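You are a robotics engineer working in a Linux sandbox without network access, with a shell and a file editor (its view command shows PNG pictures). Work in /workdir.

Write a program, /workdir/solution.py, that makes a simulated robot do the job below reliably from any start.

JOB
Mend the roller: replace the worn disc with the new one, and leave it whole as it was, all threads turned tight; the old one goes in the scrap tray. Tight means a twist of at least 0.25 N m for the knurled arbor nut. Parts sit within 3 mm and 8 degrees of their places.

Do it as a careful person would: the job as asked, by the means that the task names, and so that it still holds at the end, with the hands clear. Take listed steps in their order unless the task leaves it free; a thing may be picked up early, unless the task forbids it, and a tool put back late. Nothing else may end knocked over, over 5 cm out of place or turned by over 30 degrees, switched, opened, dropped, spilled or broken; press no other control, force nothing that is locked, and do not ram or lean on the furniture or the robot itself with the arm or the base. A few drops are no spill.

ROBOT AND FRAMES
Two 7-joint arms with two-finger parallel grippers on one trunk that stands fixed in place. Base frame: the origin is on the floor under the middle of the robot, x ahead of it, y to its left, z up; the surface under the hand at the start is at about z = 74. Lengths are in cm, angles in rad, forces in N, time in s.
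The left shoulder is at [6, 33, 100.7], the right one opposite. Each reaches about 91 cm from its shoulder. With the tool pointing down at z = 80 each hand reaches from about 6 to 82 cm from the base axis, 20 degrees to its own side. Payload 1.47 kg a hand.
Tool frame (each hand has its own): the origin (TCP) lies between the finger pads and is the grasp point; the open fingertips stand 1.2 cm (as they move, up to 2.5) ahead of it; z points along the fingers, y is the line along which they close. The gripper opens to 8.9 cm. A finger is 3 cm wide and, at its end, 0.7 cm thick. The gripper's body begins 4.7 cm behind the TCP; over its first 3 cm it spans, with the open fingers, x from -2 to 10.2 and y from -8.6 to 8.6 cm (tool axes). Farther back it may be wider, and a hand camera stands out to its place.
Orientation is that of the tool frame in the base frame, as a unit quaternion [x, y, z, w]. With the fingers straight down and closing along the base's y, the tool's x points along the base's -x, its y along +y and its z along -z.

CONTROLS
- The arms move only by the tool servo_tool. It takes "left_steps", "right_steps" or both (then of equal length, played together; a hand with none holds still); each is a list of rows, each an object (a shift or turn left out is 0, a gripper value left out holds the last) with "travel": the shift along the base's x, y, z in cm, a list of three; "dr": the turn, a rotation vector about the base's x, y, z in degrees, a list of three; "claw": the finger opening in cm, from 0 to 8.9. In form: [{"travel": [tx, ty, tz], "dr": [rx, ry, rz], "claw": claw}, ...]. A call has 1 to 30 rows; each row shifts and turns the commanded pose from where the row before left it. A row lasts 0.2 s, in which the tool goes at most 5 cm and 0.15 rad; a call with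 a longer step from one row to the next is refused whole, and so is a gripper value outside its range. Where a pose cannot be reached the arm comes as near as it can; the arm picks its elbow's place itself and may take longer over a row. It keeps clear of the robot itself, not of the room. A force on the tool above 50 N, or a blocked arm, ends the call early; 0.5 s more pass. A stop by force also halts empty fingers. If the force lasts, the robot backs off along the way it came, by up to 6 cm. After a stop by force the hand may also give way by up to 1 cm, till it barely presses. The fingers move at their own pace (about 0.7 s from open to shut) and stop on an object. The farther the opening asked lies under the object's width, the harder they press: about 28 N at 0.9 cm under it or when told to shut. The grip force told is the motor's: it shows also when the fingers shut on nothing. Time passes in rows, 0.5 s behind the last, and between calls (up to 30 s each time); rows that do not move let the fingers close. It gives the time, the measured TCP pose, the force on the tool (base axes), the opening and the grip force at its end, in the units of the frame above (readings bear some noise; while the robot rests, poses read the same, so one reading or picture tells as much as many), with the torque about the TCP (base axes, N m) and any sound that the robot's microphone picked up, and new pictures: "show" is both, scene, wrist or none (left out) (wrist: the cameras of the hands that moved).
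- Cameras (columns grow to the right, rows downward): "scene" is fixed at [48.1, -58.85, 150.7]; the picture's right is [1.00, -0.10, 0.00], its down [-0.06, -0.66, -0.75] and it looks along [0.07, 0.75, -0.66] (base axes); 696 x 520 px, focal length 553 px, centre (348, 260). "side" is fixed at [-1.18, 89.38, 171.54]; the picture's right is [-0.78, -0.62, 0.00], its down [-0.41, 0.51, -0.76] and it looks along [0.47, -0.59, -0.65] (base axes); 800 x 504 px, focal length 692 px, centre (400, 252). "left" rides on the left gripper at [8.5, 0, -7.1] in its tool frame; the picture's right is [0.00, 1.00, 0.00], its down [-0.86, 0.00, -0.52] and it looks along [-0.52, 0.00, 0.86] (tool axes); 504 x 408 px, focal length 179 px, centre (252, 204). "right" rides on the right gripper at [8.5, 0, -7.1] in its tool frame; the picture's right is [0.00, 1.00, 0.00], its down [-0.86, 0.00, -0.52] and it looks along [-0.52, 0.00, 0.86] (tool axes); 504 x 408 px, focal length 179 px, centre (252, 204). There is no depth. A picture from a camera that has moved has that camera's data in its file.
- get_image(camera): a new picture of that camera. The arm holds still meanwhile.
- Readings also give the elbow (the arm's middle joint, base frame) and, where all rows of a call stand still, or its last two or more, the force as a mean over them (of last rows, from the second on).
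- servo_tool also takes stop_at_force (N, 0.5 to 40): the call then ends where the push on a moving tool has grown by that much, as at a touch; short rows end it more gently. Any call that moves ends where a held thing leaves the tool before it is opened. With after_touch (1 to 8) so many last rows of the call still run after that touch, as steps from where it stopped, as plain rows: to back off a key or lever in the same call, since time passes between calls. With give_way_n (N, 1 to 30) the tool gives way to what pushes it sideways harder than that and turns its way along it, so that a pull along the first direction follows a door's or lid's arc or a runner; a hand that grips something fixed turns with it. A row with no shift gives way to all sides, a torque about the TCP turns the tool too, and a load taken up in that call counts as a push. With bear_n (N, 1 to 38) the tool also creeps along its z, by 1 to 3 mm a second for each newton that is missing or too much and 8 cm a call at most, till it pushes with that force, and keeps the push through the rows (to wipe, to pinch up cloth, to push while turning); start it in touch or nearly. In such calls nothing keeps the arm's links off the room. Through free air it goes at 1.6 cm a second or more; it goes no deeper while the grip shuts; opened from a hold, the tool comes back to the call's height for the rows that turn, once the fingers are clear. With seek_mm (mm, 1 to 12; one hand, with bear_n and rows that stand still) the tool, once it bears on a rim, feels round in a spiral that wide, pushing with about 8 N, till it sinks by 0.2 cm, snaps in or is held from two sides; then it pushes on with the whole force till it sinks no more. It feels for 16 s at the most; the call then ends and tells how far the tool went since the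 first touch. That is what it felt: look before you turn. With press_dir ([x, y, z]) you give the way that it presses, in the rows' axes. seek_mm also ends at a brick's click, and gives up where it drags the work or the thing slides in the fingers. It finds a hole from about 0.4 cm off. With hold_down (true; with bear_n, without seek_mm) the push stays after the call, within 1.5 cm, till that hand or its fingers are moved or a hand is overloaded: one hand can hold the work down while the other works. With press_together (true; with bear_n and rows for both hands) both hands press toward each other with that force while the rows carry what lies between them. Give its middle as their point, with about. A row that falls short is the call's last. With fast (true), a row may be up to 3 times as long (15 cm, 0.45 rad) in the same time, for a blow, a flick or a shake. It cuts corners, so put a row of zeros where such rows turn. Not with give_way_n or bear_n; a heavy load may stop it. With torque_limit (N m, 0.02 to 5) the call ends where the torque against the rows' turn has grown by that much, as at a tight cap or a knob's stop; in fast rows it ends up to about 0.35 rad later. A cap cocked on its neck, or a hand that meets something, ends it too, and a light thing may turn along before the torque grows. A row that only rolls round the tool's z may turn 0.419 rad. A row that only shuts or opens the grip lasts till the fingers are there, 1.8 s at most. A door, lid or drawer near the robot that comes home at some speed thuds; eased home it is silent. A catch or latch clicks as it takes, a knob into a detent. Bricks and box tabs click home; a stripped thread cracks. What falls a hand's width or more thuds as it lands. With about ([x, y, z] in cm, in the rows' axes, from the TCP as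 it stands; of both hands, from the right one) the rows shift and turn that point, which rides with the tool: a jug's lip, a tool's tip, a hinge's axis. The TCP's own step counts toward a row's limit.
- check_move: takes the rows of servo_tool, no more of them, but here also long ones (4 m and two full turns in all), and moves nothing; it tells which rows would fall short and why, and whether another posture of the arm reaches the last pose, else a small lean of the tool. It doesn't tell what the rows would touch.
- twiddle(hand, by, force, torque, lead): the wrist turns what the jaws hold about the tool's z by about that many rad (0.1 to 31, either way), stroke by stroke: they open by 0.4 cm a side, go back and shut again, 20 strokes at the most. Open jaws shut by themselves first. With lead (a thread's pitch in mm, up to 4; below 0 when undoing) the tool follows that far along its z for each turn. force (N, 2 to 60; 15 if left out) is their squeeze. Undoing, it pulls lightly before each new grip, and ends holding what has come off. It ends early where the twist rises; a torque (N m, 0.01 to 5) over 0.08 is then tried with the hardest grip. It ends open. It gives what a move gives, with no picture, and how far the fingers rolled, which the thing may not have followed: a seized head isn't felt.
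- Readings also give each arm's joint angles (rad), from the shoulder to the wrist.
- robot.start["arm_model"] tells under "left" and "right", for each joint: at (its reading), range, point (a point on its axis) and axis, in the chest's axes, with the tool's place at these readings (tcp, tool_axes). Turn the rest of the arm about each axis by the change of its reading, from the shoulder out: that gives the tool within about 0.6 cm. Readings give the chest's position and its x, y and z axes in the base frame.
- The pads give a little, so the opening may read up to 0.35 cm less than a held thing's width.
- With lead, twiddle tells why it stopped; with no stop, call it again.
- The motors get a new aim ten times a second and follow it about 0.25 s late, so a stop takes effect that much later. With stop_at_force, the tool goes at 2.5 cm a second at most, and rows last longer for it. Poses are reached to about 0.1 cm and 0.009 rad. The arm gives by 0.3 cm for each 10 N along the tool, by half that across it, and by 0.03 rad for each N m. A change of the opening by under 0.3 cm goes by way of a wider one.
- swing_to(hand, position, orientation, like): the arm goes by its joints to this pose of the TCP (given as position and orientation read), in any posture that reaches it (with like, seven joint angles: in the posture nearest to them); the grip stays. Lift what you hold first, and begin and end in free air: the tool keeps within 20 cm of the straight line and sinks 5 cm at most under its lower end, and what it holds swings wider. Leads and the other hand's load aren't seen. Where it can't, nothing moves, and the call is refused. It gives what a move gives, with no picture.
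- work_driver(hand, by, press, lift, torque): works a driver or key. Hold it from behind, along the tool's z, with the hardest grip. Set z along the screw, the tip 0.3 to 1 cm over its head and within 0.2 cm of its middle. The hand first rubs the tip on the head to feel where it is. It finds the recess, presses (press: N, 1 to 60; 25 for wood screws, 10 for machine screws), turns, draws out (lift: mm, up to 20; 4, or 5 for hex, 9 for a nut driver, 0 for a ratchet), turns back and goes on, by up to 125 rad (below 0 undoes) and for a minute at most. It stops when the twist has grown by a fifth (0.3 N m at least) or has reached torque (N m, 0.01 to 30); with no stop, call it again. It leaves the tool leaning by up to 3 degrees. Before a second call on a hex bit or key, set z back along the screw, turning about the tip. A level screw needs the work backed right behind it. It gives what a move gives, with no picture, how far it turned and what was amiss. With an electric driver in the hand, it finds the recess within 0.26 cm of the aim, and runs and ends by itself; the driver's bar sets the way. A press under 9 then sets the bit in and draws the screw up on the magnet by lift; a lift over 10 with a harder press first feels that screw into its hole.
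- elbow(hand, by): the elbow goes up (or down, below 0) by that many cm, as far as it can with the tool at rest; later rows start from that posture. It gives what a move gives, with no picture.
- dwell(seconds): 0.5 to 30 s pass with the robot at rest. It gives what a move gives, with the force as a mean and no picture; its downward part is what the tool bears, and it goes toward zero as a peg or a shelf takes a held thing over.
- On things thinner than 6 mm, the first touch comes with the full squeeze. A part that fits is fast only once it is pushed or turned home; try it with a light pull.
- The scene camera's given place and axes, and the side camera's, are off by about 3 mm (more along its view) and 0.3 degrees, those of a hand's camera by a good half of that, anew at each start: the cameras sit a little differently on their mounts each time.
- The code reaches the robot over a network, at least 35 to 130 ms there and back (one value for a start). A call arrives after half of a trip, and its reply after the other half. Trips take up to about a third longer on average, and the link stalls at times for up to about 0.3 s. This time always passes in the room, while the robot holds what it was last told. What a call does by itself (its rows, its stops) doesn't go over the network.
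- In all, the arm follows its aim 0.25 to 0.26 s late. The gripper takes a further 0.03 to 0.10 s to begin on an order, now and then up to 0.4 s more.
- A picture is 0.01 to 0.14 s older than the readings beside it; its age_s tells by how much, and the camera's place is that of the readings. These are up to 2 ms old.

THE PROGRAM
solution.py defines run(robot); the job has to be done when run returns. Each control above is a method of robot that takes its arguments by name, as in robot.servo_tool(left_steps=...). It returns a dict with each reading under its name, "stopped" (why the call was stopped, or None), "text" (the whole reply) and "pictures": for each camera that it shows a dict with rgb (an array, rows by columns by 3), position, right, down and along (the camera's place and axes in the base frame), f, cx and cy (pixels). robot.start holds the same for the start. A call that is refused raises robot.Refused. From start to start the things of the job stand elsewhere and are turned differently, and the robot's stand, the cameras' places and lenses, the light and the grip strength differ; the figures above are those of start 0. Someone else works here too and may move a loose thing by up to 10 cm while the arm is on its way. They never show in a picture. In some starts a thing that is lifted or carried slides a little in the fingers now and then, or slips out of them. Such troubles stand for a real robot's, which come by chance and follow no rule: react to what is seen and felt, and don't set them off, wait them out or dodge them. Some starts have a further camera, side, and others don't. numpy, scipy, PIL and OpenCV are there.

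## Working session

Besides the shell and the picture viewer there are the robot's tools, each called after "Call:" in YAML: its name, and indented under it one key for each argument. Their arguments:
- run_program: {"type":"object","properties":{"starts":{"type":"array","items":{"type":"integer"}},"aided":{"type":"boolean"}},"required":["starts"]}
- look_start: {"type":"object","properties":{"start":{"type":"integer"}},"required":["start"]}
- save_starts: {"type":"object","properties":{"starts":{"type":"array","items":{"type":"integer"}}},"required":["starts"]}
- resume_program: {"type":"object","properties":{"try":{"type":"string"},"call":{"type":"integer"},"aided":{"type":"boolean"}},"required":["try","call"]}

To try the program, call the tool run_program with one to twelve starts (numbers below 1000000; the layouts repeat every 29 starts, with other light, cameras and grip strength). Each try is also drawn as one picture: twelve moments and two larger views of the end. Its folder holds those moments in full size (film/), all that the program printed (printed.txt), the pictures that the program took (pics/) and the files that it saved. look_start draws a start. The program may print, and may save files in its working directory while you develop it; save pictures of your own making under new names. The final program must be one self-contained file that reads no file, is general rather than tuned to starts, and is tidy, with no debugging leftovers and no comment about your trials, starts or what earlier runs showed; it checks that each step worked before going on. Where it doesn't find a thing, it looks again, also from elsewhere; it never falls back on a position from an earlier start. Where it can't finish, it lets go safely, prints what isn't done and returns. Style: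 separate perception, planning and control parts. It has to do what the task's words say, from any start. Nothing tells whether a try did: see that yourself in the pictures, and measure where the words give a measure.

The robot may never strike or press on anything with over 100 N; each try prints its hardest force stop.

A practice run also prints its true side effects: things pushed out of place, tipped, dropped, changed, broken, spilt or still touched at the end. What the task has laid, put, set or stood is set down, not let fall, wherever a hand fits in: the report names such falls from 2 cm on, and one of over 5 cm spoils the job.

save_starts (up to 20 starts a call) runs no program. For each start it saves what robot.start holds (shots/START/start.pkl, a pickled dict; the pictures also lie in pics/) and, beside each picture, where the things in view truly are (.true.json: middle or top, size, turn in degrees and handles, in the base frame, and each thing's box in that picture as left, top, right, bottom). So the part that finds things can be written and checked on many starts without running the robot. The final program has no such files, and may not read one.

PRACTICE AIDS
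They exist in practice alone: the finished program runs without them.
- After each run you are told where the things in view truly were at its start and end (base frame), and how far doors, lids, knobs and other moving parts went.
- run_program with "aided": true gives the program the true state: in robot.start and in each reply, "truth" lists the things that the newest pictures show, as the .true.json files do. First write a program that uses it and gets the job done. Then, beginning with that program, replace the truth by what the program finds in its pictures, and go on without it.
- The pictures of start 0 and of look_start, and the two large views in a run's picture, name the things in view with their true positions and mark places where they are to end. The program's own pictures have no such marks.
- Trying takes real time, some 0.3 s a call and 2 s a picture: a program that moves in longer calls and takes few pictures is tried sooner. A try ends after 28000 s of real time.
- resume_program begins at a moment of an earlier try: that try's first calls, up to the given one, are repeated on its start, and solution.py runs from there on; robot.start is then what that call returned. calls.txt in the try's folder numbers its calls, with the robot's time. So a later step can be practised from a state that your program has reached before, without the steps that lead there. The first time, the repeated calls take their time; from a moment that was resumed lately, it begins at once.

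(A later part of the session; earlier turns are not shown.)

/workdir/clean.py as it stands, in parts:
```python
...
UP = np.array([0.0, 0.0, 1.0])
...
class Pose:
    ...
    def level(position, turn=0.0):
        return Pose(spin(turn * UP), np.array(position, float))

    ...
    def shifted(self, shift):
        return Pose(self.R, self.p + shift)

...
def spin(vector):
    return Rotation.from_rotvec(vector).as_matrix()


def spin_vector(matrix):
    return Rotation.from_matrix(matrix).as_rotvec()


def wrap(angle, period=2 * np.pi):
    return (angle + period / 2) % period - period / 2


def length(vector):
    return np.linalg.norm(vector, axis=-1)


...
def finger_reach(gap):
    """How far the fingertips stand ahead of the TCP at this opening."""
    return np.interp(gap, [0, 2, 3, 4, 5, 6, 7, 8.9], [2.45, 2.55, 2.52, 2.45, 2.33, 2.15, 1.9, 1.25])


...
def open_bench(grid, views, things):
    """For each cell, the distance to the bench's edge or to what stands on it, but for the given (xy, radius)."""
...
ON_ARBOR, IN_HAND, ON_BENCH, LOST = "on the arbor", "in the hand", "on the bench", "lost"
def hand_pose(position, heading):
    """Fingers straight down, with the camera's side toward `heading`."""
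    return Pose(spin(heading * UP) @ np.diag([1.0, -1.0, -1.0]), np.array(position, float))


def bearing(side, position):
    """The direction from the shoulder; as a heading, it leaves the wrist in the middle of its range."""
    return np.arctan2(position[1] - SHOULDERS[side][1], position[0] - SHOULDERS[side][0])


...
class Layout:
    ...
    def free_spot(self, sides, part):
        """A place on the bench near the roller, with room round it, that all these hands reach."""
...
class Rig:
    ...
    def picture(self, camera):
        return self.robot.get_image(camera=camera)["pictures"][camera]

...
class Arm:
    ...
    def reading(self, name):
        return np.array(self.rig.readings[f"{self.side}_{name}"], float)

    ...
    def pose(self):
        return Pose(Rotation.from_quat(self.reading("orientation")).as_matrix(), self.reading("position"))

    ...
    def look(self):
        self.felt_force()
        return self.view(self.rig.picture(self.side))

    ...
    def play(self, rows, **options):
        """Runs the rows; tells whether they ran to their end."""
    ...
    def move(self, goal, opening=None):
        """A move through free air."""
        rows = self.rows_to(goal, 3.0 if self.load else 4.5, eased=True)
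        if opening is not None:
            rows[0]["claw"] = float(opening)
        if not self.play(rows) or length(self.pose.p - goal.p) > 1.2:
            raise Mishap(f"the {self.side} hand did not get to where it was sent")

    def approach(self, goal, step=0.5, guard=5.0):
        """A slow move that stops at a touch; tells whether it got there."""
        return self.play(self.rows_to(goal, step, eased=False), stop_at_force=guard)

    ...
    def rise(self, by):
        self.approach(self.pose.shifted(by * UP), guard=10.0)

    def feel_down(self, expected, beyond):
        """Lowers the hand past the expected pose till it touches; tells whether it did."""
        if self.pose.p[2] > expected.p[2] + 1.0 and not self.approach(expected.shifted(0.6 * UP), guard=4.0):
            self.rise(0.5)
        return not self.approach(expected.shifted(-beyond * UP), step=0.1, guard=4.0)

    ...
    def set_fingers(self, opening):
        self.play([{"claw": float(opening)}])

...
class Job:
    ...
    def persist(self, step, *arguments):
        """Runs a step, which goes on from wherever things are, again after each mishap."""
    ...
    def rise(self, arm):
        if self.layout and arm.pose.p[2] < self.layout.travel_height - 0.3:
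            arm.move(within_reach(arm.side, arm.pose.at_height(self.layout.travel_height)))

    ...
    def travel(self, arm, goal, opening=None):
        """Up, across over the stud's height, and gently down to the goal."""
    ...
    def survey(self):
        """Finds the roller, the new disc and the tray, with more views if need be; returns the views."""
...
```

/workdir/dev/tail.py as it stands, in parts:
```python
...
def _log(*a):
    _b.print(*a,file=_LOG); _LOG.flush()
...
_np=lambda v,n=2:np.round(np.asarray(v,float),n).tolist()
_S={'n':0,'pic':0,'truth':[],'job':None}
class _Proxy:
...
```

View /workdir/runs/016_start14/film.png

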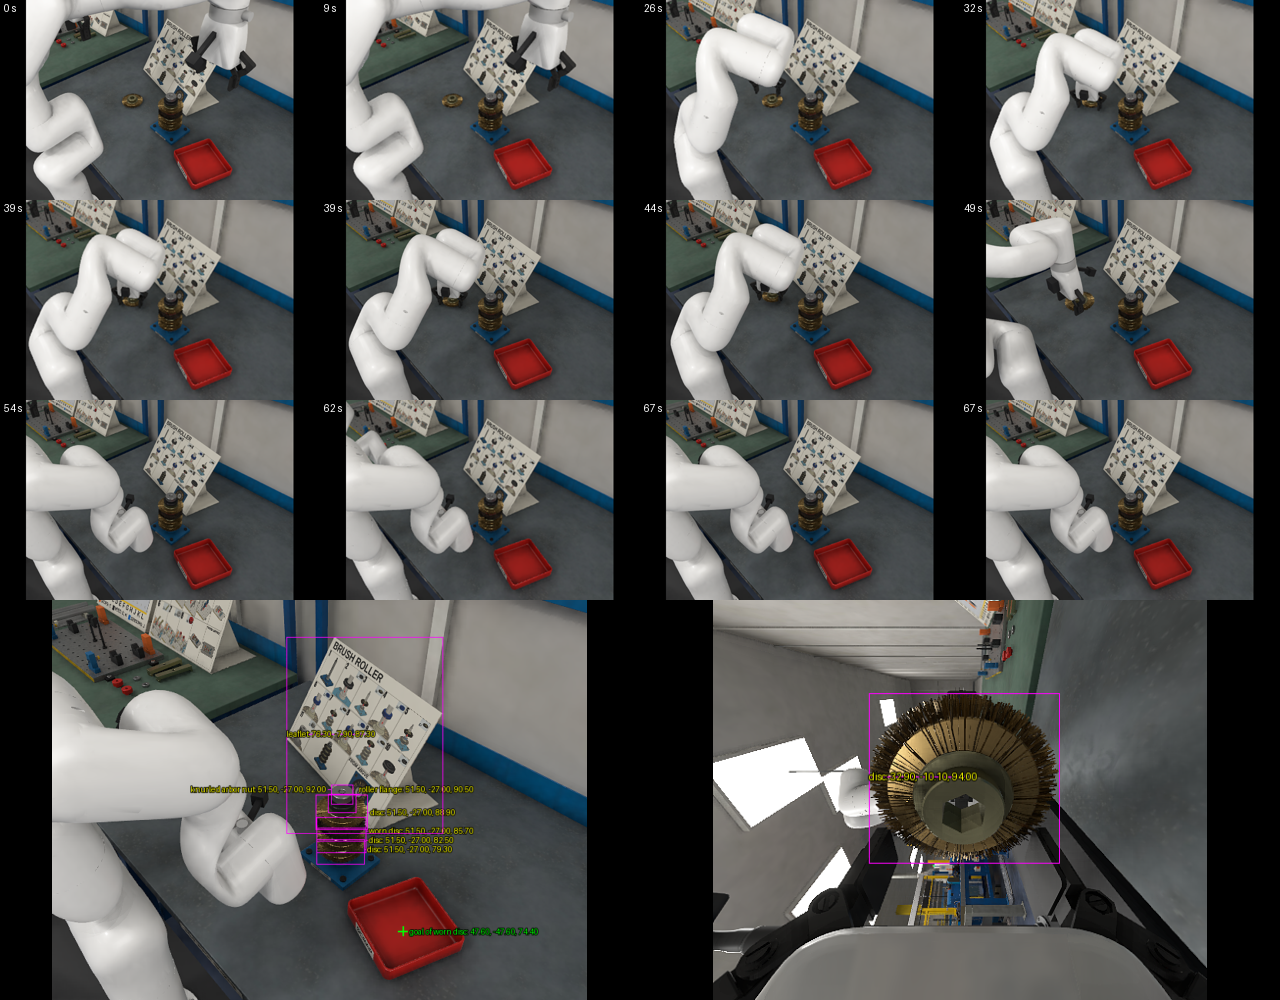

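```bash
cd /workdir; cat > exp/scoop.py <<'EOF'

def dirn(a): return np.array([np.cos(a), np.sin(a), 0.0])
def slanted(pose, toward, angle): return Pose(spin(angle*np.cross(-UP, dirn(toward))) @ pose.R, pose.p)
def tilt_to(arm, goal, step=3.0):
    start = arm.pose; v = spin_vector(goal.R @ start.R.T)
    n = int(np.ceil(1.5*max(length(v)/0.14, length(goal.p-start.p)/step, 1)))
    sh = np.linspace(0,1,n+1); sh = sh*sh*(3-2*sh)
    return arm.play([{"travel": ((goal.p-start.p)*d).tolist(), "dr": np.degrees(v*d).tolist()} for d in np.diff(sh)])
def disc(job):
    for cam in ('scene','left','right'):
        job.rig.picture(cam)
        o=[t for t in _S['truth'] if t['name']=='disc' and length(np.array(t['centre'][:2])-job.layout.arbor[:2])>2]
        if o: return o[0]
def show(job, name, A):
    t=disc(job)
    _log('   ##', name, t and (t['centre'], t['tilt'], t['foot_top_z']), 'q', _np(A.reading('joint angles'),1), 'T', A.reading('ft_torque'))
def check(A, poses):
    rows=[]; last=A.pose
    for q in poses:
        rows.append({"travel":(q.p-last.p).tolist(),"dr":np.degrees(spin_vector(q.R@last.R.T)).tolist()}); last=q
    r=A.rig.robot.r.check_move(**{A.side+'_steps':rows})
    _log('CHECK', {k:v for k,v in r.items() if k not in ('pictures','truth')})
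def _exp(robot):
    job = Job(robot); views = job.survey(); lay = job.layout
    known = [(lay.arbor[:2], 11), (lay.parts[0].pose.p[:2], 7), (lay.tray.p[:2], 14.0)]
    lay.open_map = open_bench(lay.grid, views, known)
    part=lay.parts[0]; A=job.worker; sg=1.0 if A.side=='left' else -1.0
    spot=lay.free_spot([A.side], part); _log('spot',spot)
    for k in range(4):
        t=disc(job)
        if t['tilt']>170: break
        part.pose=Pose.level(np.array(t['centre'])+[0,0,1.1]); part.where=ON_BENCH
        job.persist(job.pick, A, part)
        az=bearing(A.side,spot)+(-1 if spot[1]>lay.arbor[1] else 1)*1.9
        job.travel(A, hand_pose([*spot,99],az))
        A.load=None
        check(A,[slanted(hand_pose([*spot,92],az),az,1.0),slanted(hand_pose([*spot,92],az),az,2.0)])
        tilt_to(A, slanted(hand_pose([*spot,92],az),az,2.0)); A.set_fingers(8.9)
        tilt_to(A, hand_pose([*spot,99],az)); show(job,'dropped',A)
    t=disc(job); c=np.array([*t['centre'][:2],74.0])
    if t['tilt']<170: return
    az=bearing(A.side,c)+(-1 if c[1]>lay.arbor[1] else 1)*1.3
    if dirn(az)@(lay.arbor-c)<0: az-=2*(-1 if c[1]>lay.arbor[1] else 1)*1.3
    hand=-np.sign(wrap(az-bearing(A.side,c)))
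    def H(back,height,gap,az,hand):
        R=slanted(hand_pose(c,az+hand*np.pi/2),az,np.pi/4).R
        tip=np.array([0,-np.sign(R[2,1])*gap/2,finger_reach(gap)])
        return Pose(R,c-back*dirn(az)+height*UP-R@tip)
    G=3.2
    job.travel(A, hand_pose([*H(6.2,0,G,az,hand).p[:2],99],az+hand*np.pi/2),G)
    check(A,[H(6.2,12,G,az,hand),H(6.2,0.5,G,az,hand),H(1,7,G,az,hand)])
    A.move(H(6.2,12,G,az,hand)); A.feel_down(H(6.2,0.5,G,az,hand),0.8); z0=A.pose.p[2]-H(6.2,0.5,G,az,hand).p[2]; _log('touch',z0); show(job,'touched',A)
    A.approach(A.pose.shifted(0.1*UP),step=0.05); A.approach(A.pose.shifted(2.3*dirn(az)),step=0.15,guard=6.0); A.look(); show(job,'under',A)
    p0=A.pose
    for fw,up in ((0.4,1.0),(1.0,2.2),(1.9,3.9),(2.9,5.5)):
        A.approach(p0.shifted(fw*dirn(az)+up*UP),step=0.2,guard=6.0); A.look(); show(job,'lift',A)
    A.set_fingers(0.0); A.look(); show(job,'shut',A)
    A.rise(6.0); show(job,'up',A)
    if A.gap<0.8: return
    A.move(hand_pose([*c[:2],89],az+hand*np.pi/2)); A.look(); show(job,'hanging',A)
    az2=az+np.pi; hand2=-hand
    A.move(H(1.6,10.0,1.2,az2,hand2)); show(job,'swung',A)
    A.approach(H(1.6,5.0,1.2,az2,hand2),step=0.15,guard=4.0); show(job,'rim down',A)
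    A.set_fingers(2.0); show(job,'loose',A); A.set_fingers(G); show(job,'open',A)
    for back,h in ((2.6,4.0),(3.4,2.2),(3.8,0.75)):
        A.approach(H(back,h,G,az2,hand2),step=0.2,guard=6.0); show(job,'lower',A)
    A.approach(H(7.0,0.75,G,az2,hand2),step=0.2,guard=6.0); A.rise(5.0); show(job,'done',A)
def run(robot):
    _S['truth']=robot.start.get('truth')
    try: _exp(_Proxy(robot))
    except Exception: _log(_tb.format_exc())
EOF
cat clean.py dev/tail.py exp/scoop.py > solution.py
```

```text
(no output)
```

Call:
run_program:
  starts: [2,9,14,5]
  aided: true

```text
start 2: the program ran to its end; ended at 213 s after 128 calls; force stops 0; side effects: br worn is still touched; picture: runs/017_start2/film.png
truly, at the start (base frame, cm): disc middle [61.5, 13.0, 79.3], turned -90.0 degrees; disc middle [61.5, 13.0, 82.5], turned -90.0 degrees; disc middle [62.3, 31.9, 75.1], turned -65.0 degrees; disc middle [61.5, 13.0, 88.9], turned -90.0 degrees; roller flange middle [61.5, 13.0, 90.5], turned -90.0 degrees; knurled arbor nut middle [61.5, 13.0, 92.0], turned -90.0 degrees; worn disc middle [61.5, 13.0, 85.7], turned -90.0 degrees; scrap top [61.5, -5.3, 74.4], turned -85.0 degrees; scrap tray middle [61.5, -5.3, 75.7], turned -85.0 degrees
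truly, at the end (base frame, cm): disc middle [61.5, 13.0, 79.3], turned -90.0 degrees; disc middle [61.5, 13.0, 82.5], turned -90.0 degrees; disc middle [39.1, 8.1, 75.1], turned 102.0 degrees; disc middle [61.5, 13.0, 88.9], turned -90.0 degrees; roller flange middle [61.5, 13.0, 90.5], turned -90.0 degrees; knurled arbor nut middle [61.5, 13.0, 92.0], turned -90.0 degrees; worn disc middle [61.5, 13.0, 85.7], turned -90.0 degrees; scrap top [61.5, -5.3, 74.4], turned -85.0 degrees; scrap tray middle [61.5, -5.3, 75.7], turned -85.0 degrees; leaflet middle [88.4, 29.6, 87.3], turned -77.0 degrees

start 9: the program ran to its end; ended at 225 s after 83 calls; force stops 0; side effects: br disc is still touched; picture: runs/017_start9/film.png
truly, at the start (base frame, cm): disc middle [51.5, -17.0, 79.3], turned -90.0 degrees; disc middle [51.5, -17.0, 82.5], turned -90.0 degrees; disc middle [42.3, -0.7, 75.1], turned -116.0 degrees; disc middle [51.5, -17.0, 88.9], turned -90.0 degrees; roller flange middle [51.5, -17.0, 90.5], turned -90.0 degrees; knurled arbor nut middle [51.5, -17.0, 92.0], turned -90.0 degrees; worn disc middle [51.5, -17.0, 85.7], turned -90.0 degrees; scrap top [42.1, -38.7, 74.4], turned -89.0 degrees; scrap tray middle [42.1, -38.7, 75.7], turned -89.0 degrees
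truly, at the end (base frame, cm): disc middle [51.5, -17.0, 79.3], turned -90.0 degrees; disc middle [51.5, -17.0, 82.5], turned -90.0 degrees; disc middle [28.9, -15.7, 78.8], turned 45.0 degrees; disc middle [51.5, -17.0, 88.9], turned -90.0 degrees; roller flange middle [51.5, -17.0, 90.5], turned -90.0 degrees; knurled arbor nut middle [51.5, -17.0, 92.0], turned -90.0 degrees; worn disc middle [51.5, -17.0, 85.7], turned -90.0 degrees; scrap top [42.1, -38.7, 74.4], turned -89.0 degrees; scrap tray middle [42.1, -38.7, 75.7], turned -89.0 degrees
Trying again: the disc is not where it was.
Trying again: the right hand met something on its way down.
Trying again: the right hand met something on its way down.
Trying again: the right hand met something on its way down.
Trying again: the disc is not where it was.
Trying again: the disc is not where it was.
Trying again: the right hand met something on its way down.
Trying again: the right hand met something on its way down.

start 14: the program ran to its end; ended at 194 s after 126 calls; force stops 0; side effects: none; picture: runs/017_start14/film.png
truly, at the start (base frame, cm): disc middle [51.5, -27.0, 79.3], turned -90.0 degrees; disc middle [51.5, -27.0, 82.5], turned -90.0 degrees; disc middle [51.2, -1.8, 75.1], turned -178.0 degrees; disc middle [51.5, -27.0, 88.9], turned -90.0 degrees; roller flange middle [51.5, -27.0, 90.5], turned -90.0 degrees; knurled arbor nut middle [51.5, -27.0, 92.0], turned -90.0 degrees; worn disc middle [51.5, -27.0, 85.7], turned -90.0 degrees; scrap top [47.6, -47.6, 74.4], turned -110.0 degrees; scrap tray middle [47.6, -47.6, 75.7], turned -110.0 degrees
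truly, at the end (base frame, cm): disc middle [51.5, -27.0, 79.3], turned -90.0 degrees; disc middle [51.5, -27.0, 82.5], turned -90.0 degrees; disc middle [34.1, -17.9, 75.1], turned 72.0 degrees; disc middle [51.5, -27.0, 88.9], turned -90.0 degrees; roller flange middle [51.5, -27.0, 90.5], turned -90.0 degrees; knurled arbor nut middle [51.5, -27.0, 92.0], turned -90.0 degrees; worn disc middle [51.5, -27.0, 85.7], turned -90.0 degrees; scrap top [47.6, -47.6, 74.4], turned -110.0 degrees; scrap tray middle [47.6, -47.6, 75.7], turned -110.0 degrees; leaflet middle [76.3, -7.9, 87.3], turned -103.0 degrees

start 5: the program ran to its end; ended at 127 s after 82 calls; force stops 0; side effects: none; picture: runs/017_start5/film.png
truly, at the start (base frame, cm): disc middle [61.5, 13.0, 79.3], turned -90.0 degrees; disc middle [61.5, 13.0, 82.5], turned -90.0 degrees; disc middle [41.8, 27.0, 75.1], turned -106.0 degrees; disc middle [61.5, 13.0, 88.9], turned -90.0 degrees; roller flange middle [61.5, 13.0, 90.5], turned -90.0 degrees; knurled arbor nut middle [61.5, 13.0, 92.0], turned -90.0 degrees; worn disc middle [61.5, 13.0, 85.7], turned -90.0 degrees; scrap top [62.5, -12.0, 74.4], turned -62.0 degrees
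truly, at the end (base frame, cm): disc middle [61.5, 13.0, 79.3], turned -90.0 degrees; disc middle [61.5, 13.0, 82.5], turned -90.0 degrees; disc middle [38.8, 3.7, 75.1], turned -99.0 degrees; disc middle [61.5, 13.0, 88.9], turned -90.0 degrees; roller flange middle [61.5, 13.0, 90.5], turned -90.0 degrees; knurled arbor nut middle [61.5, 13.0, 92.0], turned -90.0 degrees; worn disc middle [61.5, 13.0, 85.7], turned -90.0 degrees; scrap top [62.5, -12.0, 74.4], turned -62.0 degrees; scrap tray middle [62.5, -12.0, 75.7], turned -62.0 degrees
```

```bash
cd /workdir; ls; wc -l src/* exp/* dev/*; for s in 2 9 14 5; do echo "=== $s"; grep -E "##|CHECK|touch|spot|Traceback" runs/017_start$s/log.txt runs/017_start$s/printed.txt | cut -c1-260 | head -40; done
```

```text
build.sh
clean.py
dev
exp
pics
runs
shots
solution.py
src
start0
    124 src/a_head.py
    396 src/b_perception.py
    183 src/c_planning.py
    172 src/d_control.py
    463 src/e_job.py
     39 exp/chord.py
     71 exp/scoop.py
      0 dev/__pycache__
     29 dev/col.py
     16 dev/geo.py
     25 dev/kin.py
     19 dev/mont.py
     19 dev/ortho.py
     17 dev/pm.py
     26 dev/rect.py
     53 dev/t_fit.py
     16 dev/t_fit2.py
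     28 dev/t_plan.py
     27 dev/t_survey.py
     82 dev/tail.py
     52 dev/xlib.py
   1857 total
=== 2
runs/017_start2/log.txt:spot [42.  13.5]
runs/017_start2/log.txt:CHECK {'stopped': None, 'text': 'every row is in reach', 'every row is in reach': ''}
runs/017_start2/log.txt:   ## dropped ([44.4, 31.8, 75.1], 0, [74.0, 76.2]) q [1.0, -0.2, -0.5, 2.2, -0.1, 1.2, 2.0] T [ 0.04  0.04 -0.02]
runs/017_start2/log.txt:CHECK {'stopped': None, 'text': 'every row is in reach', 'every row is in reach': ''}
runs/017_start2/log.txt:   ## dropped ([42.8, 27.2, 75.1], 0, [74.0, 76.2]) q [1.0, -0.2, -0.4, 2.2, -0.1, 1.2, 2.0] T [ 0.01 -0.02  0.  ]
runs/017_start2/log.txt:CHECK {'stopped': None, 'text': 'every row is in reach', 'every row is in reach': ''}
runs/017_start2/log.txt:   ## dropped ([41.2, 8.3, 75.1], 180, [74.0, 76.2]) q [1.0, -0.2, -0.4, 2.2, -0.1, 1.2, 2.0] T [-0.05  0.    0.  ]
runs/017_start2/log.txt:CHECK {'stopped': None, 'text': 'every row is in reach', 'every row is in reach': ''}
runs/017_start2/log.txt:touch -0.08338044355197383
runs/017_start2/log.txt:   ## touched ([41.2, 8.3, 75.1], 180, [74.0, 76.2]) q [1.4, 0.4, -0.3, 2.3, -0.9, 0.9, 0.9] T [-0.01 -0.01  0.  ]
runs/017_start2/log.txt:   ## under ([41.5, 8.5, 75.1], 180, [74.0, 76.2]) q [1.4, 0.4, -0.3, 2.3, -0.9, 0.9, 0.9] T [ 0.04 -0.01  0.02]
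runs/017_start2/log.txt:   ## lift ([41.8, 8.7, 75.4], 172, [73.3, 77.5]) q [1.4, 0.3, -0.3, 2.3, -0.9, 0.9, 0.9] T [ 0.01 -0.02  0.01]
runs/017_start2/log.txt:   ## lift ([42.2, 9.1, 75.6], 163, [72.5, 78.7]) q [1.4, 0.3, -0.3, 2.3, -0.9, 0.9, 0.9] T [-0.05  0.03  0.  ]
runs/017_start2/log.txt:   ## lift ([42.8, 9.5, 76.3], 151, [72.1, 80.6]) q [1.3, 0.3, -0.4, 2.4, -0.9, 0.9, 0.8] T [ 0.    0.03 -0.03]
runs/017_start2/log.txt:   ## lift ([43.3, 9.9, 77.0], 142, [72.0, 81.9]) q [1.3, 0.2, -0.4, 2.4, -0.9, 0.9, 0.8] T [-0.01 -0.02 -0.01]
runs/017_start2/log.txt:   ## shut ([43.7, 10.2, 77.3], 137, [72.0, 82.7]) q [1.3, 0.2, -0.4, 2.4, -0.9, 0.9, 0.8] T [ 0.04 -0.04  0.  ]
runs/017_start2/log.txt:   ## up ([43.7, 10.2, 83.4], 136, [78.1, 88.8]) q [1.3, 0.1, -0.3, 2.3, -0.9, 1.1, 0.7] T [-0.09  0.07 -0.01]
runs/017_start2/log.txt:   ## hanging ([40.8, 7.9, 81.6], 91, [74.9, 88.3]) q [1.2, -0.0, -0.5, 2.3, -0.0, 0.9, -0.3] T [0.01 0.01 0.  ]
runs/017_start2/log.txt:   ## swung ([39.3, 6.9, 81.2], 48, [75.4, 86.9]) q [0.8, 0.5, -0.6, 1.9, 0.8, 1.5, -1.1] T [ 0.01 -0.07 -0.01]
runs/017_start2/log.txt:   ## rim down ([39.3, 6.8, 78.4], 46, [72.8, 84.0]) q [0.8, 0.5, -0.6, 1.9, 0.8, 1.5, -1.1] T [ 0.04 -0.06  0.01]
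runs/017_start2/log.txt:   ## loose ([39.4, 7.0, 78.2], 44, [72.8, 83.6]) q [0.8, 0.5, -0.6, 1.9, 0.8, 1.5, -1.1] T [ 0.01 -0.07 -0.01]
runs/017_start2/log.txt:   ## open ([39.6, 7.1, 78.0], 40, [72.9, 83.2]) q [0.8, 0.5, -0.6, 1.9, 0.8, 1.5, -1.1] T [0.01 0.03 0.  ]
runs/017_start2/log.txt:   ## lower ([39.1, 8.1, 75.1], 0, [74.0, 76.2]) q [0.7, 0.6, -0.6, 1.9, 0.9, 1.5, -1.2] T [ 0.01  0.04 -0.02]
runs/017_start2/log.txt:   ## lower ([39.1, 8.1, 75.1], 0, [74.0, 76.2]) q [0.7, 0.6, -0.6, 1.9, 0.9, 1.5, -1.2] T [0.03 0.01 0.04]
runs/017_start2/log.txt:   ## lower ([39.1, 8.1, 75.1], 0, [74.0, 76.2]) q [0.7, 0.7, -0.5, 1.9, 0.9, 1.4, -1.2] T [ 0.   -0.04 -0.01]
runs/017_start2/log.txt:   ## done ([39.1, 8.1, 75.1], 0, [74.0, 76.2]) q [0.6, 0.7, -0.5, 1.8, 0.8, 1.5, -1.2] T [ 0.07  0.13 -0.12]
=== 9
runs/017_start9/log.txt:spot [ 32.5 -18.5]
runs/017_start9/log.txt:CHECK {'stopped': None, 'text': 'every row is in reach', 'every row is in reach': ''}
runs/017_start9/log.txt:   ## dropped ([22.5, -2.9, 75.1], 0, [74.0, 76.2]) q [0.1, -0.6, 0.3, 2.5, 0.2, 1.3, -2.1] T [ 0.    0.   -0.01]
runs/017_start9/log.txt:CHECK {'stopped': None, 'text': 'every row is in reach', 'every row is in reach': ''}
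runs/017_start9/log.txt:   ## dropped ([29.1, -15.4, 79.0], 90, [72.6, 85.4]) q [0.2, -0.6, 0.3, 2.5, 0.2, 1.2, -2.1] T [-0.02  0.01  0.02]
runs/017_start9/log.txt:Traceback (most recent call last):
=== 14
runs/017_start14/log.txt:spot [ 33.5 -22. ]
runs/017_start14/log.txt:CHECK {'stopped': None, 'text': 'every row is in reach', 'every row is in reach': ''}
runs/017_start14/log.txt:   ## dropped ([35.0, -39.1, 75.1], 0, [74.0, 76.2]) q [-0.5, -0.9, 0.7, 2.5, 0.5, 1.4, 1.4] T [ 0.03 -0.01  0.  ]
runs/017_start14/log.txt:CHECK {'stopped': None, 'text': 'every row is in reach', 'every row is in reach': ''}
runs/017_start14/log.txt:   ## dropped ([34.0, -30.9, 75.1], 0, [74.0, 76.2]) q [-0.5, -0.8, 0.7, 2.5, 0.5, 1.4, 1.4] T [ 0.01 -0.02  0.02]
runs/017_start14/log.txt:CHECK {'stopped': None, 'text': 'every row is in reach', 'every row is in reach': ''}
runs/017_start14/log.txt:   ## dropped ([35.3, -19.1, 75.1], 180, [74.0, 76.2]) q [-0.5, -0.8, 0.7, 2.5, 0.5, 1.4, 1.4] T [-0.01  0.01  0.  ]
runs/017_start14/log.txt:CHECK {'stopped': None, 'text': 'every row is in reach', 'every row is in reach': ''}
runs/017_start14/log.txt:touch -0.10338044355196985
runs/017_start14/log.txt:   ## touched ([35.3, -19.1, 75.1], 180, [74.0, 76.2]) q [-0.7, -0.6, 1.9, 2.7, -0.2, 0.6, 0.6] T [0.01 0.04 0.01]
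runs/017_start14/log.txt:   ## under ([35.6, -19.4, 75.1], 179, [73.9, 76.3]) q [-0.7, -0.6, 1.8, 2.7, -0.2, 0.6, 0.5] T [0.   0.02 0.  ]
runs/017_start14/log.txt:   ## lift ([35.8, -19.7, 75.4], 172, [73.3, 77.4]) q [-0.7, -0.6, 1.8, 2.7, -0.2, 0.6, 0.5] T [ 0.05 -0.06  0.01]
runs/017_start14/log.txt:   ## lift ([36.1, -20.0, 75.7], 161, [72.4, 79.0]) q [-0.6, -0.6, 1.7, 2.7, -0.2, 0.6, 0.5] T [-0.01  0.01 -0.01]
runs/017_start14/log.txt:   ## lift ([36.5, -20.5, 76.4], 150, [72.0, 80.9]) q [-0.5, -0.6, 1.6, 2.7, -0.2, 0.7, 0.5] T [-0.01  0.04  0.02]
runs/017_start14/log.txt:   ## lift ([37.1, -21.1, 77.0], 141, [71.9, 82.2]) q [-0.5, -0.6, 1.5, 2.7, -0.2, 0.7, 0.4] T [0.03 0.01 0.  ]
runs/017_start14/log.txt:   ## shut ([37.4, -21.5, 77.4], 136, [71.8, 83.0]) q [-0.5, -0.6, 1.5, 2.7, -0.2, 0.7, 0.4] T [-0.1  -0.11 -0.02]
runs/017_start14/log.txt:   ## up ([37.3, -21.4, 83.4], 134, [77.7, 89.1]) q [-0.2, -0.7, 1.2, 2.7, -0.2, 0.8, 0.3] T [ 0.05  0.06 -0.02]
runs/017_start14/log.txt:   ## hanging ([35.0, -18.7, 81.6], 89, [74.8, 88.5]) q [0.0, -0.4, 0.4, 2.7, 0.2, 0.9, -0.4] T [-0.02  0.01 -0.01]
runs/017_start14/log.txt:   ## swung ([33.6, -17.1, 81.5], 45, [75.9, 87.1]) q [-0.1, 0.1, 0.1, 2.3, 0.6, 1.3, -1.0] T [-0.14 -0.08 -0.02]
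runs/017_start14/log.txt:   ## rim down ([33.5, -17.0, 78.3], 44, [72.7, 83.8]) q [-0.1, 0.2, 0.1, 2.3, 0.6, 1.3, -1.1] T [-0.07  0.02 -0.01]
runs/017_start14/log.txt:   ## loose ([33.7, -17.2, 78.1], 41, [72.8, 83.4]) q [-0.1, 0.2, 0.1, 2.3, 0.6, 1.3, -1.1] T [-0.03 -0.04  0.02]
runs/017_start14/log.txt:   ## open ([34.1, -17.8, 75.1], 0, [74.0, 76.3]) q [-0.1, 0.2, 0.1, 2.3, 0.6, 1.3, -1.1] T [-0.02  0.    0.03]
runs/017_start14/log.txt:   ## lower ([34.1, -17.9, 75.1], 0, [74.0, 76.2]) q [-0.1, 0.2, 0.1, 2.3, 0.6, 1.2, -1.1] T [-0.01 -0.01  0.02]
runs/017_start14/log.txt:   ## lower ([34.1, -17.9, 75.1], 0, [74.0, 76.2]) q [-0.1, 0.2, 0.1, 2.3, 0.6, 1.2, -1.1] T [ 0.04 -0.03 -0.02]
runs/017_start14/log.txt:   ## lower ([34.1, -17.9, 75.1], 0, [74.0, 76.2]) q [-0.1, 0.2, 0.1, 2.3, 0.6, 1.2, -1.1] T [-0.03 -0.07 -0.02]
runs/017_start14/log.txt:   ## done ([34.1, -17.9, 75.1], 0, [74.0, 76.2]) q [-0.1, 0.1, 0.1, 2.3, 0.6, 1.3, -1.0] T [-0.05  0.   -0.01]
=== 5
runs/017_start5/log.txt:spot [42.5 14. ]
runs/017_start5/log.txt:CHECK {'stopped': None, 'text': 'every row is in reach', 'every row is in reach': ''}
runs/017_start5/log.txt:   ## dropped ([40.4, 5.3, 75.1], 180, [74.0, 76.2]) q [0.3, -0.2, 0.1, 2.2, 0.0, 1.2, 1.9] T [-0.02 -0.02  0.01]
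runs/017_start5/log.txt:CHECK {'stopped': None, 'text': 'every row is in reach', 'every row is in reach': ''}
runs/017_start5/log.txt:touch -0.09338044355196473
runs/017_start5/log.txt:   ## touched ([40.4, 5.3, 75.1], 180, [74.0, 76.2]) q [0.8, 0.4, 0.4, 2.2, -1.1, 1.1, 1.0] T [-0.02  0.    0.04]
runs/017_start5/log.txt:   ## under ([40.7, 5.4, 75.1], 180, [74.0, 76.2]) q [0.8, 0.4, 0.3, 2.3, -1.1, 1.1, 1.0] T [-0.02 -0.01 -0.03]
runs/017_start5/log.txt:   ## lift ([40.9, 5.5, 75.4], 171, [73.2, 77.5]) q [0.8, 0.4, 0.3, 2.3, -1.1, 1.1, 1.0] T [-0.04 -0.01 -0.02]
runs/017_start5/log.txt:   ## lift ([41.4, 5.8, 75.7], 161, [72.4, 79.0]) q [0.8, 0.3, 0.3, 2.3, -1.1, 1.1, 1.0] T [-0.03  0.    0.02]
runs/017_start5/log.txt:   ## lift ([41.8, 6.1, 76.4], 149, [71.8, 80.9]) q [0.7, 0.3, 0.3, 2.3, -1.1, 1.1, 0.9] T [-0.04 -0.01 -0.02]
runs/017_start5/log.txt:   ## lift ([42.4, 6.6, 77.1], 140, [71.6, 82.5]) q [0.7, 0.2, 0.3, 2.3, -1.1, 1.0, 0.9] T [-0.01 -0.02 -0.01]
runs/017_start5/log.txt:   ## shut ([42.8, 6.9, 77.4], 134, [71.6, 83.2]) q [0.7, 0.2, 0.3, 2.3, -1.1, 1.1, 0.8] T [-0.05  0.03  0.01]
runs/017_start5/log.txt:   ## up ([42.9, 6.9, 83.5], 134, [77.7, 89.3]) q [0.7, 0.1, 0.4, 2.3, -0.9, 1.1, 0.7] T [-0.07  0.11 -0.03]
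runs/017_start5/log.txt:   ## hanging ([39.9, 4.7, 82.0], 89, [75.0, 89.1]) q [0.5, 0.0, 0.2, 2.3, 0.0, 0.9, -0.3] T [-0.02 -0.01  0.  ]
runs/017_start5/log.txt:   ## swung ([38.7, 3.6, 81.6], 45, [75.8, 87.4]) q [0.2, 0.4, 0.1, 1.9, 0.6, 1.4, -0.9] T [ 0.06 -0.11  0.01]
runs/017_start5/log.txt:   ## rim down ([38.6, 3.6, 78.2], 44, [72.5, 83.9]) q [0.2, 0.5, 0.1, 1.9, 0.6, 1.3, -0.9] T [ 0.08 -0.09  0.01]
runs/017_start5/log.txt:   ## loose ([38.8, 3.7, 78.0], 41, [72.5, 83.5]) q [0.2, 0.5, 0.1, 1.9, 0.6, 1.3, -0.9] T [-0.02 -0.06  0.01]
runs/017_start5/log.txt:   ## open ([39.0, 3.8, 77.8], 38, [72.6, 83.0]) q [0.2, 0.5, 0.1, 1.9, 0.6, 1.3, -0.9] T [-0.04  0.02  0.02]
runs/017_start5/log.txt:   ## lower ([38.8, 3.7, 75.1], 0, [74.0, 76.2]) q [0.2, 0.5, 0.1, 1.9, 0.6, 1.3, -1.0] T [0.03 0.01 0.01]
runs/017_start5/log.txt:   ## lower ([38.8, 3.7, 75.1], 0, [74.0, 76.2]) q [0.2, 0.6, 0.1, 1.9, 0.6, 1.3, -1.0] T [0.02 0.02 0.03]
runs/017_start5/log.txt:   ## lower ([38.8, 3.7, 75.1], 0, [74.0, 76.2]) q [0.2, 0.6, 0.1, 1.9, 0.6, 1.3, -1.0] T [ 0.02 -0.23  0.06]
runs/017_start5/log.txt:   ## done ([38.8, 3.7, 75.1], 0, [74.0, 76.2]) q [0.2, 0.5, 0.1, 1.9, 0.6, 1.3, -0.9] T [ 0.02 -0.01 -0.01]wc: dev/__pycache__: Is a directory
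```

```bash
cd /workdir; cat exp/scoop.py; cat src/a_head.py
```

```text
def dirn(a): return np.array([np.cos(a), np.sin(a), 0.0])
def slanted(pose, toward, angle): return Pose(spin(angle*np.cross(-UP, dirn(toward))) @ pose.R, pose.p)
def tilt_to(arm, goal, step=3.0):
    start = arm.pose; v = spin_vector(goal.R @ start.R.T)
    n = int(np.ceil(1.5*max(length(v)/0.14, length(goal.p-start.p)/step, 1)))
    sh = np.linspace(0,1,n+1); sh = sh*sh*(3-2*sh)
    return arm.play([{"travel": ((goal.p-start.p)*d).tolist(), "dr": np.degrees(v*d).tolist()} for d in np.diff(sh)])
def disc(job):
    for cam in ('scene','left','right'):
        job.rig.picture(cam)
        o=[t for t in _S['truth'] if t['name']=='disc' and length(np.array(t['centre'][:2])-job.layout.arbor[:2])>2]
        if o: return o[0]
def show(job, name, A):
    t=disc(job)
    _log('   ##', name, t and (t['centre'], t['tilt'], t['foot_top_z']), 'q', _np(A.reading('joint angles'),1), 'T', A.reading('ft_torque'))
def check(A, poses):
    rows=[]; last=A.pose
    for q in poses:
        rows.append({"travel":(q.p-last.p).tolist(),"dr":np.degrees(spin_vector(q.R@last.R.T)).tolist()}); last=q
    r=A.rig.robot.r.check_move(**{A.side+'_steps':rows})
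    _log('CHECK', {k:v for k,v in r.items() if k not in ('pictures','truth')})
def _exp(robot):
    job = Job(robot); views = job.survey(); lay = job.layout
    known = [(lay.arbor[:2], 11), (lay.parts[0].pose.p[:2], 7), (lay.tray.p[:2], 14.0)]
    lay.open_map = open_bench(lay.grid, views, known)
    part=lay.parts[0]; A=job.worker; sg=1.0 if A.side=='left' else -1.0
    spot=lay.free_spot([A.side], part); _log('spot',spot)
    for k in range(4):
        t=disc(job)
        if t['tilt']>170: break
        part.pose=Pose.level(np.array(t['centre'])+[0,0,1.1]); part.where=ON_BENCH
        job.persist(job.pick, A, part)
        az=bearing(A.side,spot)+(-1 if spot[1]>lay.arbor[1] else 1)*1.9
        job.travel(A, hand_pose([*spot,99],az))
        A.load=None
        check(A,[slanted(hand_pose([*spot,92],az),az,1.0),slanted(hand_pose([*spot,92],az),az,2.0)])
        tilt_to(A, slanted(hand_pose([*spot,92],az),az,2.0)); A.set_fingers(8.9)
        tilt_to(A, hand_pose([*spot,99],az)); show(job,'dropped',A)
    t=disc(job); c=np.array([*t['centre'][:2],74.0])
    if t['tilt']<170: return
    az=bearing(A.side,c)+(-1 if c[1]>lay.arbor[1] else 1)*1.3
    if dirn(az)@(lay.arbor-c)<0: az-=2*(-1 if c[1]>lay.arbor[1] else 1)*1.3
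    hand=-np.sign(wrap(az-bearing(A.side,c)))
    def H(back,height,gap,az,hand):
        R=slanted(hand_pose(c,az+hand*np.pi/2),az,np.pi/4).R
        tip=np.array([0,-np.sign(R[2,1])*gap/2,finger_reach(gap)])
        return Pose(R,c-back*dirn(az)+height*UP-R@tip)
    G=3.2
    job.travel(A, hand_pose([*H(6.2,0,G,az,hand).p[:2],99],az+hand*np.pi/2),G)
    check(A,[H(6.2,12,G,az,hand),H(6.2,0.5,G,az,hand),H(1,7,G,az,hand)])
    A.move(H(6.2,12,G,az,hand)); A.feel_down(H(6.2,0.5,G,az,hand),0.8); z0=A.pose.p[2]-H(6.2,0.5,G,az,hand).p[2]; _log('touch',z0); show(job,'touched',A)
    A.approach(A.pose.shifted(0.1*UP),step=0.05); A.approach(A.pose.shifted(2.3*dirn(az)),step=0.15,guard=6.0); A.look(); show(job,'under',A)
    p0=A.pose
    for fw,up in ((0.4,1.0),(1.0,2.2),(1.9,3.9),(2.9,5.5)):
        A.approach(p0.shifted(fw*dirn(az)+up*UP),step=0.2,guard=6.0); A.look(); show(job,'lift',A)
    A.set_fingers(0.0); A.look(); show(job,'shut',A)
    A.rise(6.0); show(job,'up',A)
    if A.gap<0.8: return
    A.move(hand_pose([*c[:2],89],az+hand*np.pi/2)); A.look(); show(job,'hanging',A)
    az2=az+np.pi; hand2=-hand
    A.move(H(1.6,10.0,1.2,az2,hand2)); show(job,'swung',A)
    A.approach(H(1.6,5.0,1.2,az2,hand2),step=0.15,guard=4.0); show(job,'rim down',A)
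    A.set_fingers(2.0); show(job,'loose',A); A.set_fingers(G); show(job,'open',A)
    for back,h in ((2.6,4.0),(3.4,2.2),(3.8,0.75)):
        A.approach(H(back,h,G,az2,hand2),step=0.2,guard=6.0); show(job,'lower',A)
    A.approach(H(7.0,0.75,G,az2,hand2),step=0.2,guard=6.0); A.rise(5.0); show(job,'done',A)
def run(robot):
    _S['truth']=robot.start.get('truth')
    try: _exp(_Proxy(robot))
    except Exception: _log(_tb.format_exc())
"""Mend the brush roller.

The nut, the flange and the discs and spacers above the worn disc come off the arbor and
wait on the bench, the worn disc goes into the scrap tray, the new one takes its place, and
the rest goes back in reverse order before the nut is turned tight.

Lengths are in cm, angles in rad, forces in N. The file has four parts: perception
(pictures to poses), planning (poses to hand poses), control (the arms) and the job.
"""
from dataclasses import dataclass, field, replace
from functools import cached_property

import cv2
import numpy as np
from scipy import ndimage, optimize
from scipy.spatial.transform import Rotation

UP = np.array([0.0, 0.0, 1.0])
SIXTH = np.pi / 3


@dataclass(frozen=True)
class Kind:
    """A ring-shaped part. Its frame lies in the middle of its top face, x toward a corner of the bore."""
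    name: str
    radius: float       # of the cylinder that the fingers grip
    wall: float         # height of that cylinder
    height: float       # of the whole part
    extent: float       # radius of the whole part
    grip_depth: float   # how far the fingertips go under the top face
    hexagonal: bool = True

    @property
    def opening(self):
        """The gap at which the fingers stand clear of the part."""
        return 2 * self.radius + 1.4


NUT = Kind("nut", 2.0, 2.0, 2.0, 2.0, 1.6, hexagonal=False)
FLANGE = Kind("flange", 2.7, 1.0, 1.0, 2.7, 0.8)
SPACER = Kind("spacer", 2.0, 1.0, 1.0, 2.0, 0.8)
DISC = Kind("disc", 2.0, 1.0, 2.2, 5.0, 0.8)
WORN = Kind("worn disc", 2.0, 1.0, 2.2, 5.0, 0.8)

BENCH_Z = 74.0          # roughly; it is measured before anything is gripped
ARBOR_HEIGHT = 19.0     # the stud's end, flush with the tight nut, over the bench
STUD_LENGTH = 2.1       # from the stud's end down to the hexagon
STUD_RADIUS = 0.6
PITCH = 0.175
THREAD_START = 1.0      # a loose nut rests this far above its tight place
BORE_APOTHEM = 0.975
CHAMFER = 0.07
PLATE_RADIUS, PLATE_HEIGHT = 8.5, 1.5
TRAY_SIDE, TRAY_HEIGHT, TRAY_FLOOR = 16.0, 3.5, 0.4


class Failure(Exception):
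    """The job cannot go on."""


class Mishap(Exception):
    """A step went wrong in a way that another look and another try can mend."""


@dataclass(frozen=True)
class Pose:
    R: np.ndarray
    p: np.ndarray

    @staticmethod
    def level(position, turn=0.0):
        return Pose(spin(turn * UP), np.array(position, float))

    def __matmul__(self, other):
        return Pose(self.R @ other.R, self.R @ other.p + self.p)

    def inverse(self):
        return Pose(self.R.T, -self.R.T @ self.p)

    def apply(self, points):
        return points @ self.R.T + self.p

    def shifted(self, shift):
        return Pose(self.R, self.p + shift)

    def at_height(self, z):
        return self.shifted((z - self.p[2]) * UP)

    @property
    def turn(self):
        """The direction of the x axis, seen from above."""
        return np.arctan2(self.R[1, 0], self.R[0, 0])

    @property
    def tilt(self):
        return np.arccos(min(abs(self.R[2, 2]), 1.0))


def spin(vector):
    return Rotation.from_rotvec(vector).as_matrix()


def spin_vector(matrix):
    return Rotation.from_matrix(matrix).as_rotvec()


def wrap(angle, period=2 * np.pi):
    return (angle + period / 2) % period - period / 2


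def length(vector):
    return np.linalg.norm(vector, axis=-1)


def circle(radius, count, z=0.0):
    angles = np.arange(count) * 2 * np.pi / count
    return np.column_stack([radius * np.cos(angles), radius * np.sin(angles), np.full(count, z)])


def finger_reach(gap):
    """How far the fingertips stand ahead of the TCP at this opening."""
    return np.interp(gap, [0, 2, 3, 4, 5, 6, 7, 8.9], [2.45, 2.55, 2.52, 2.45, 2.33, 2.15, 1.9, 1.25])
```

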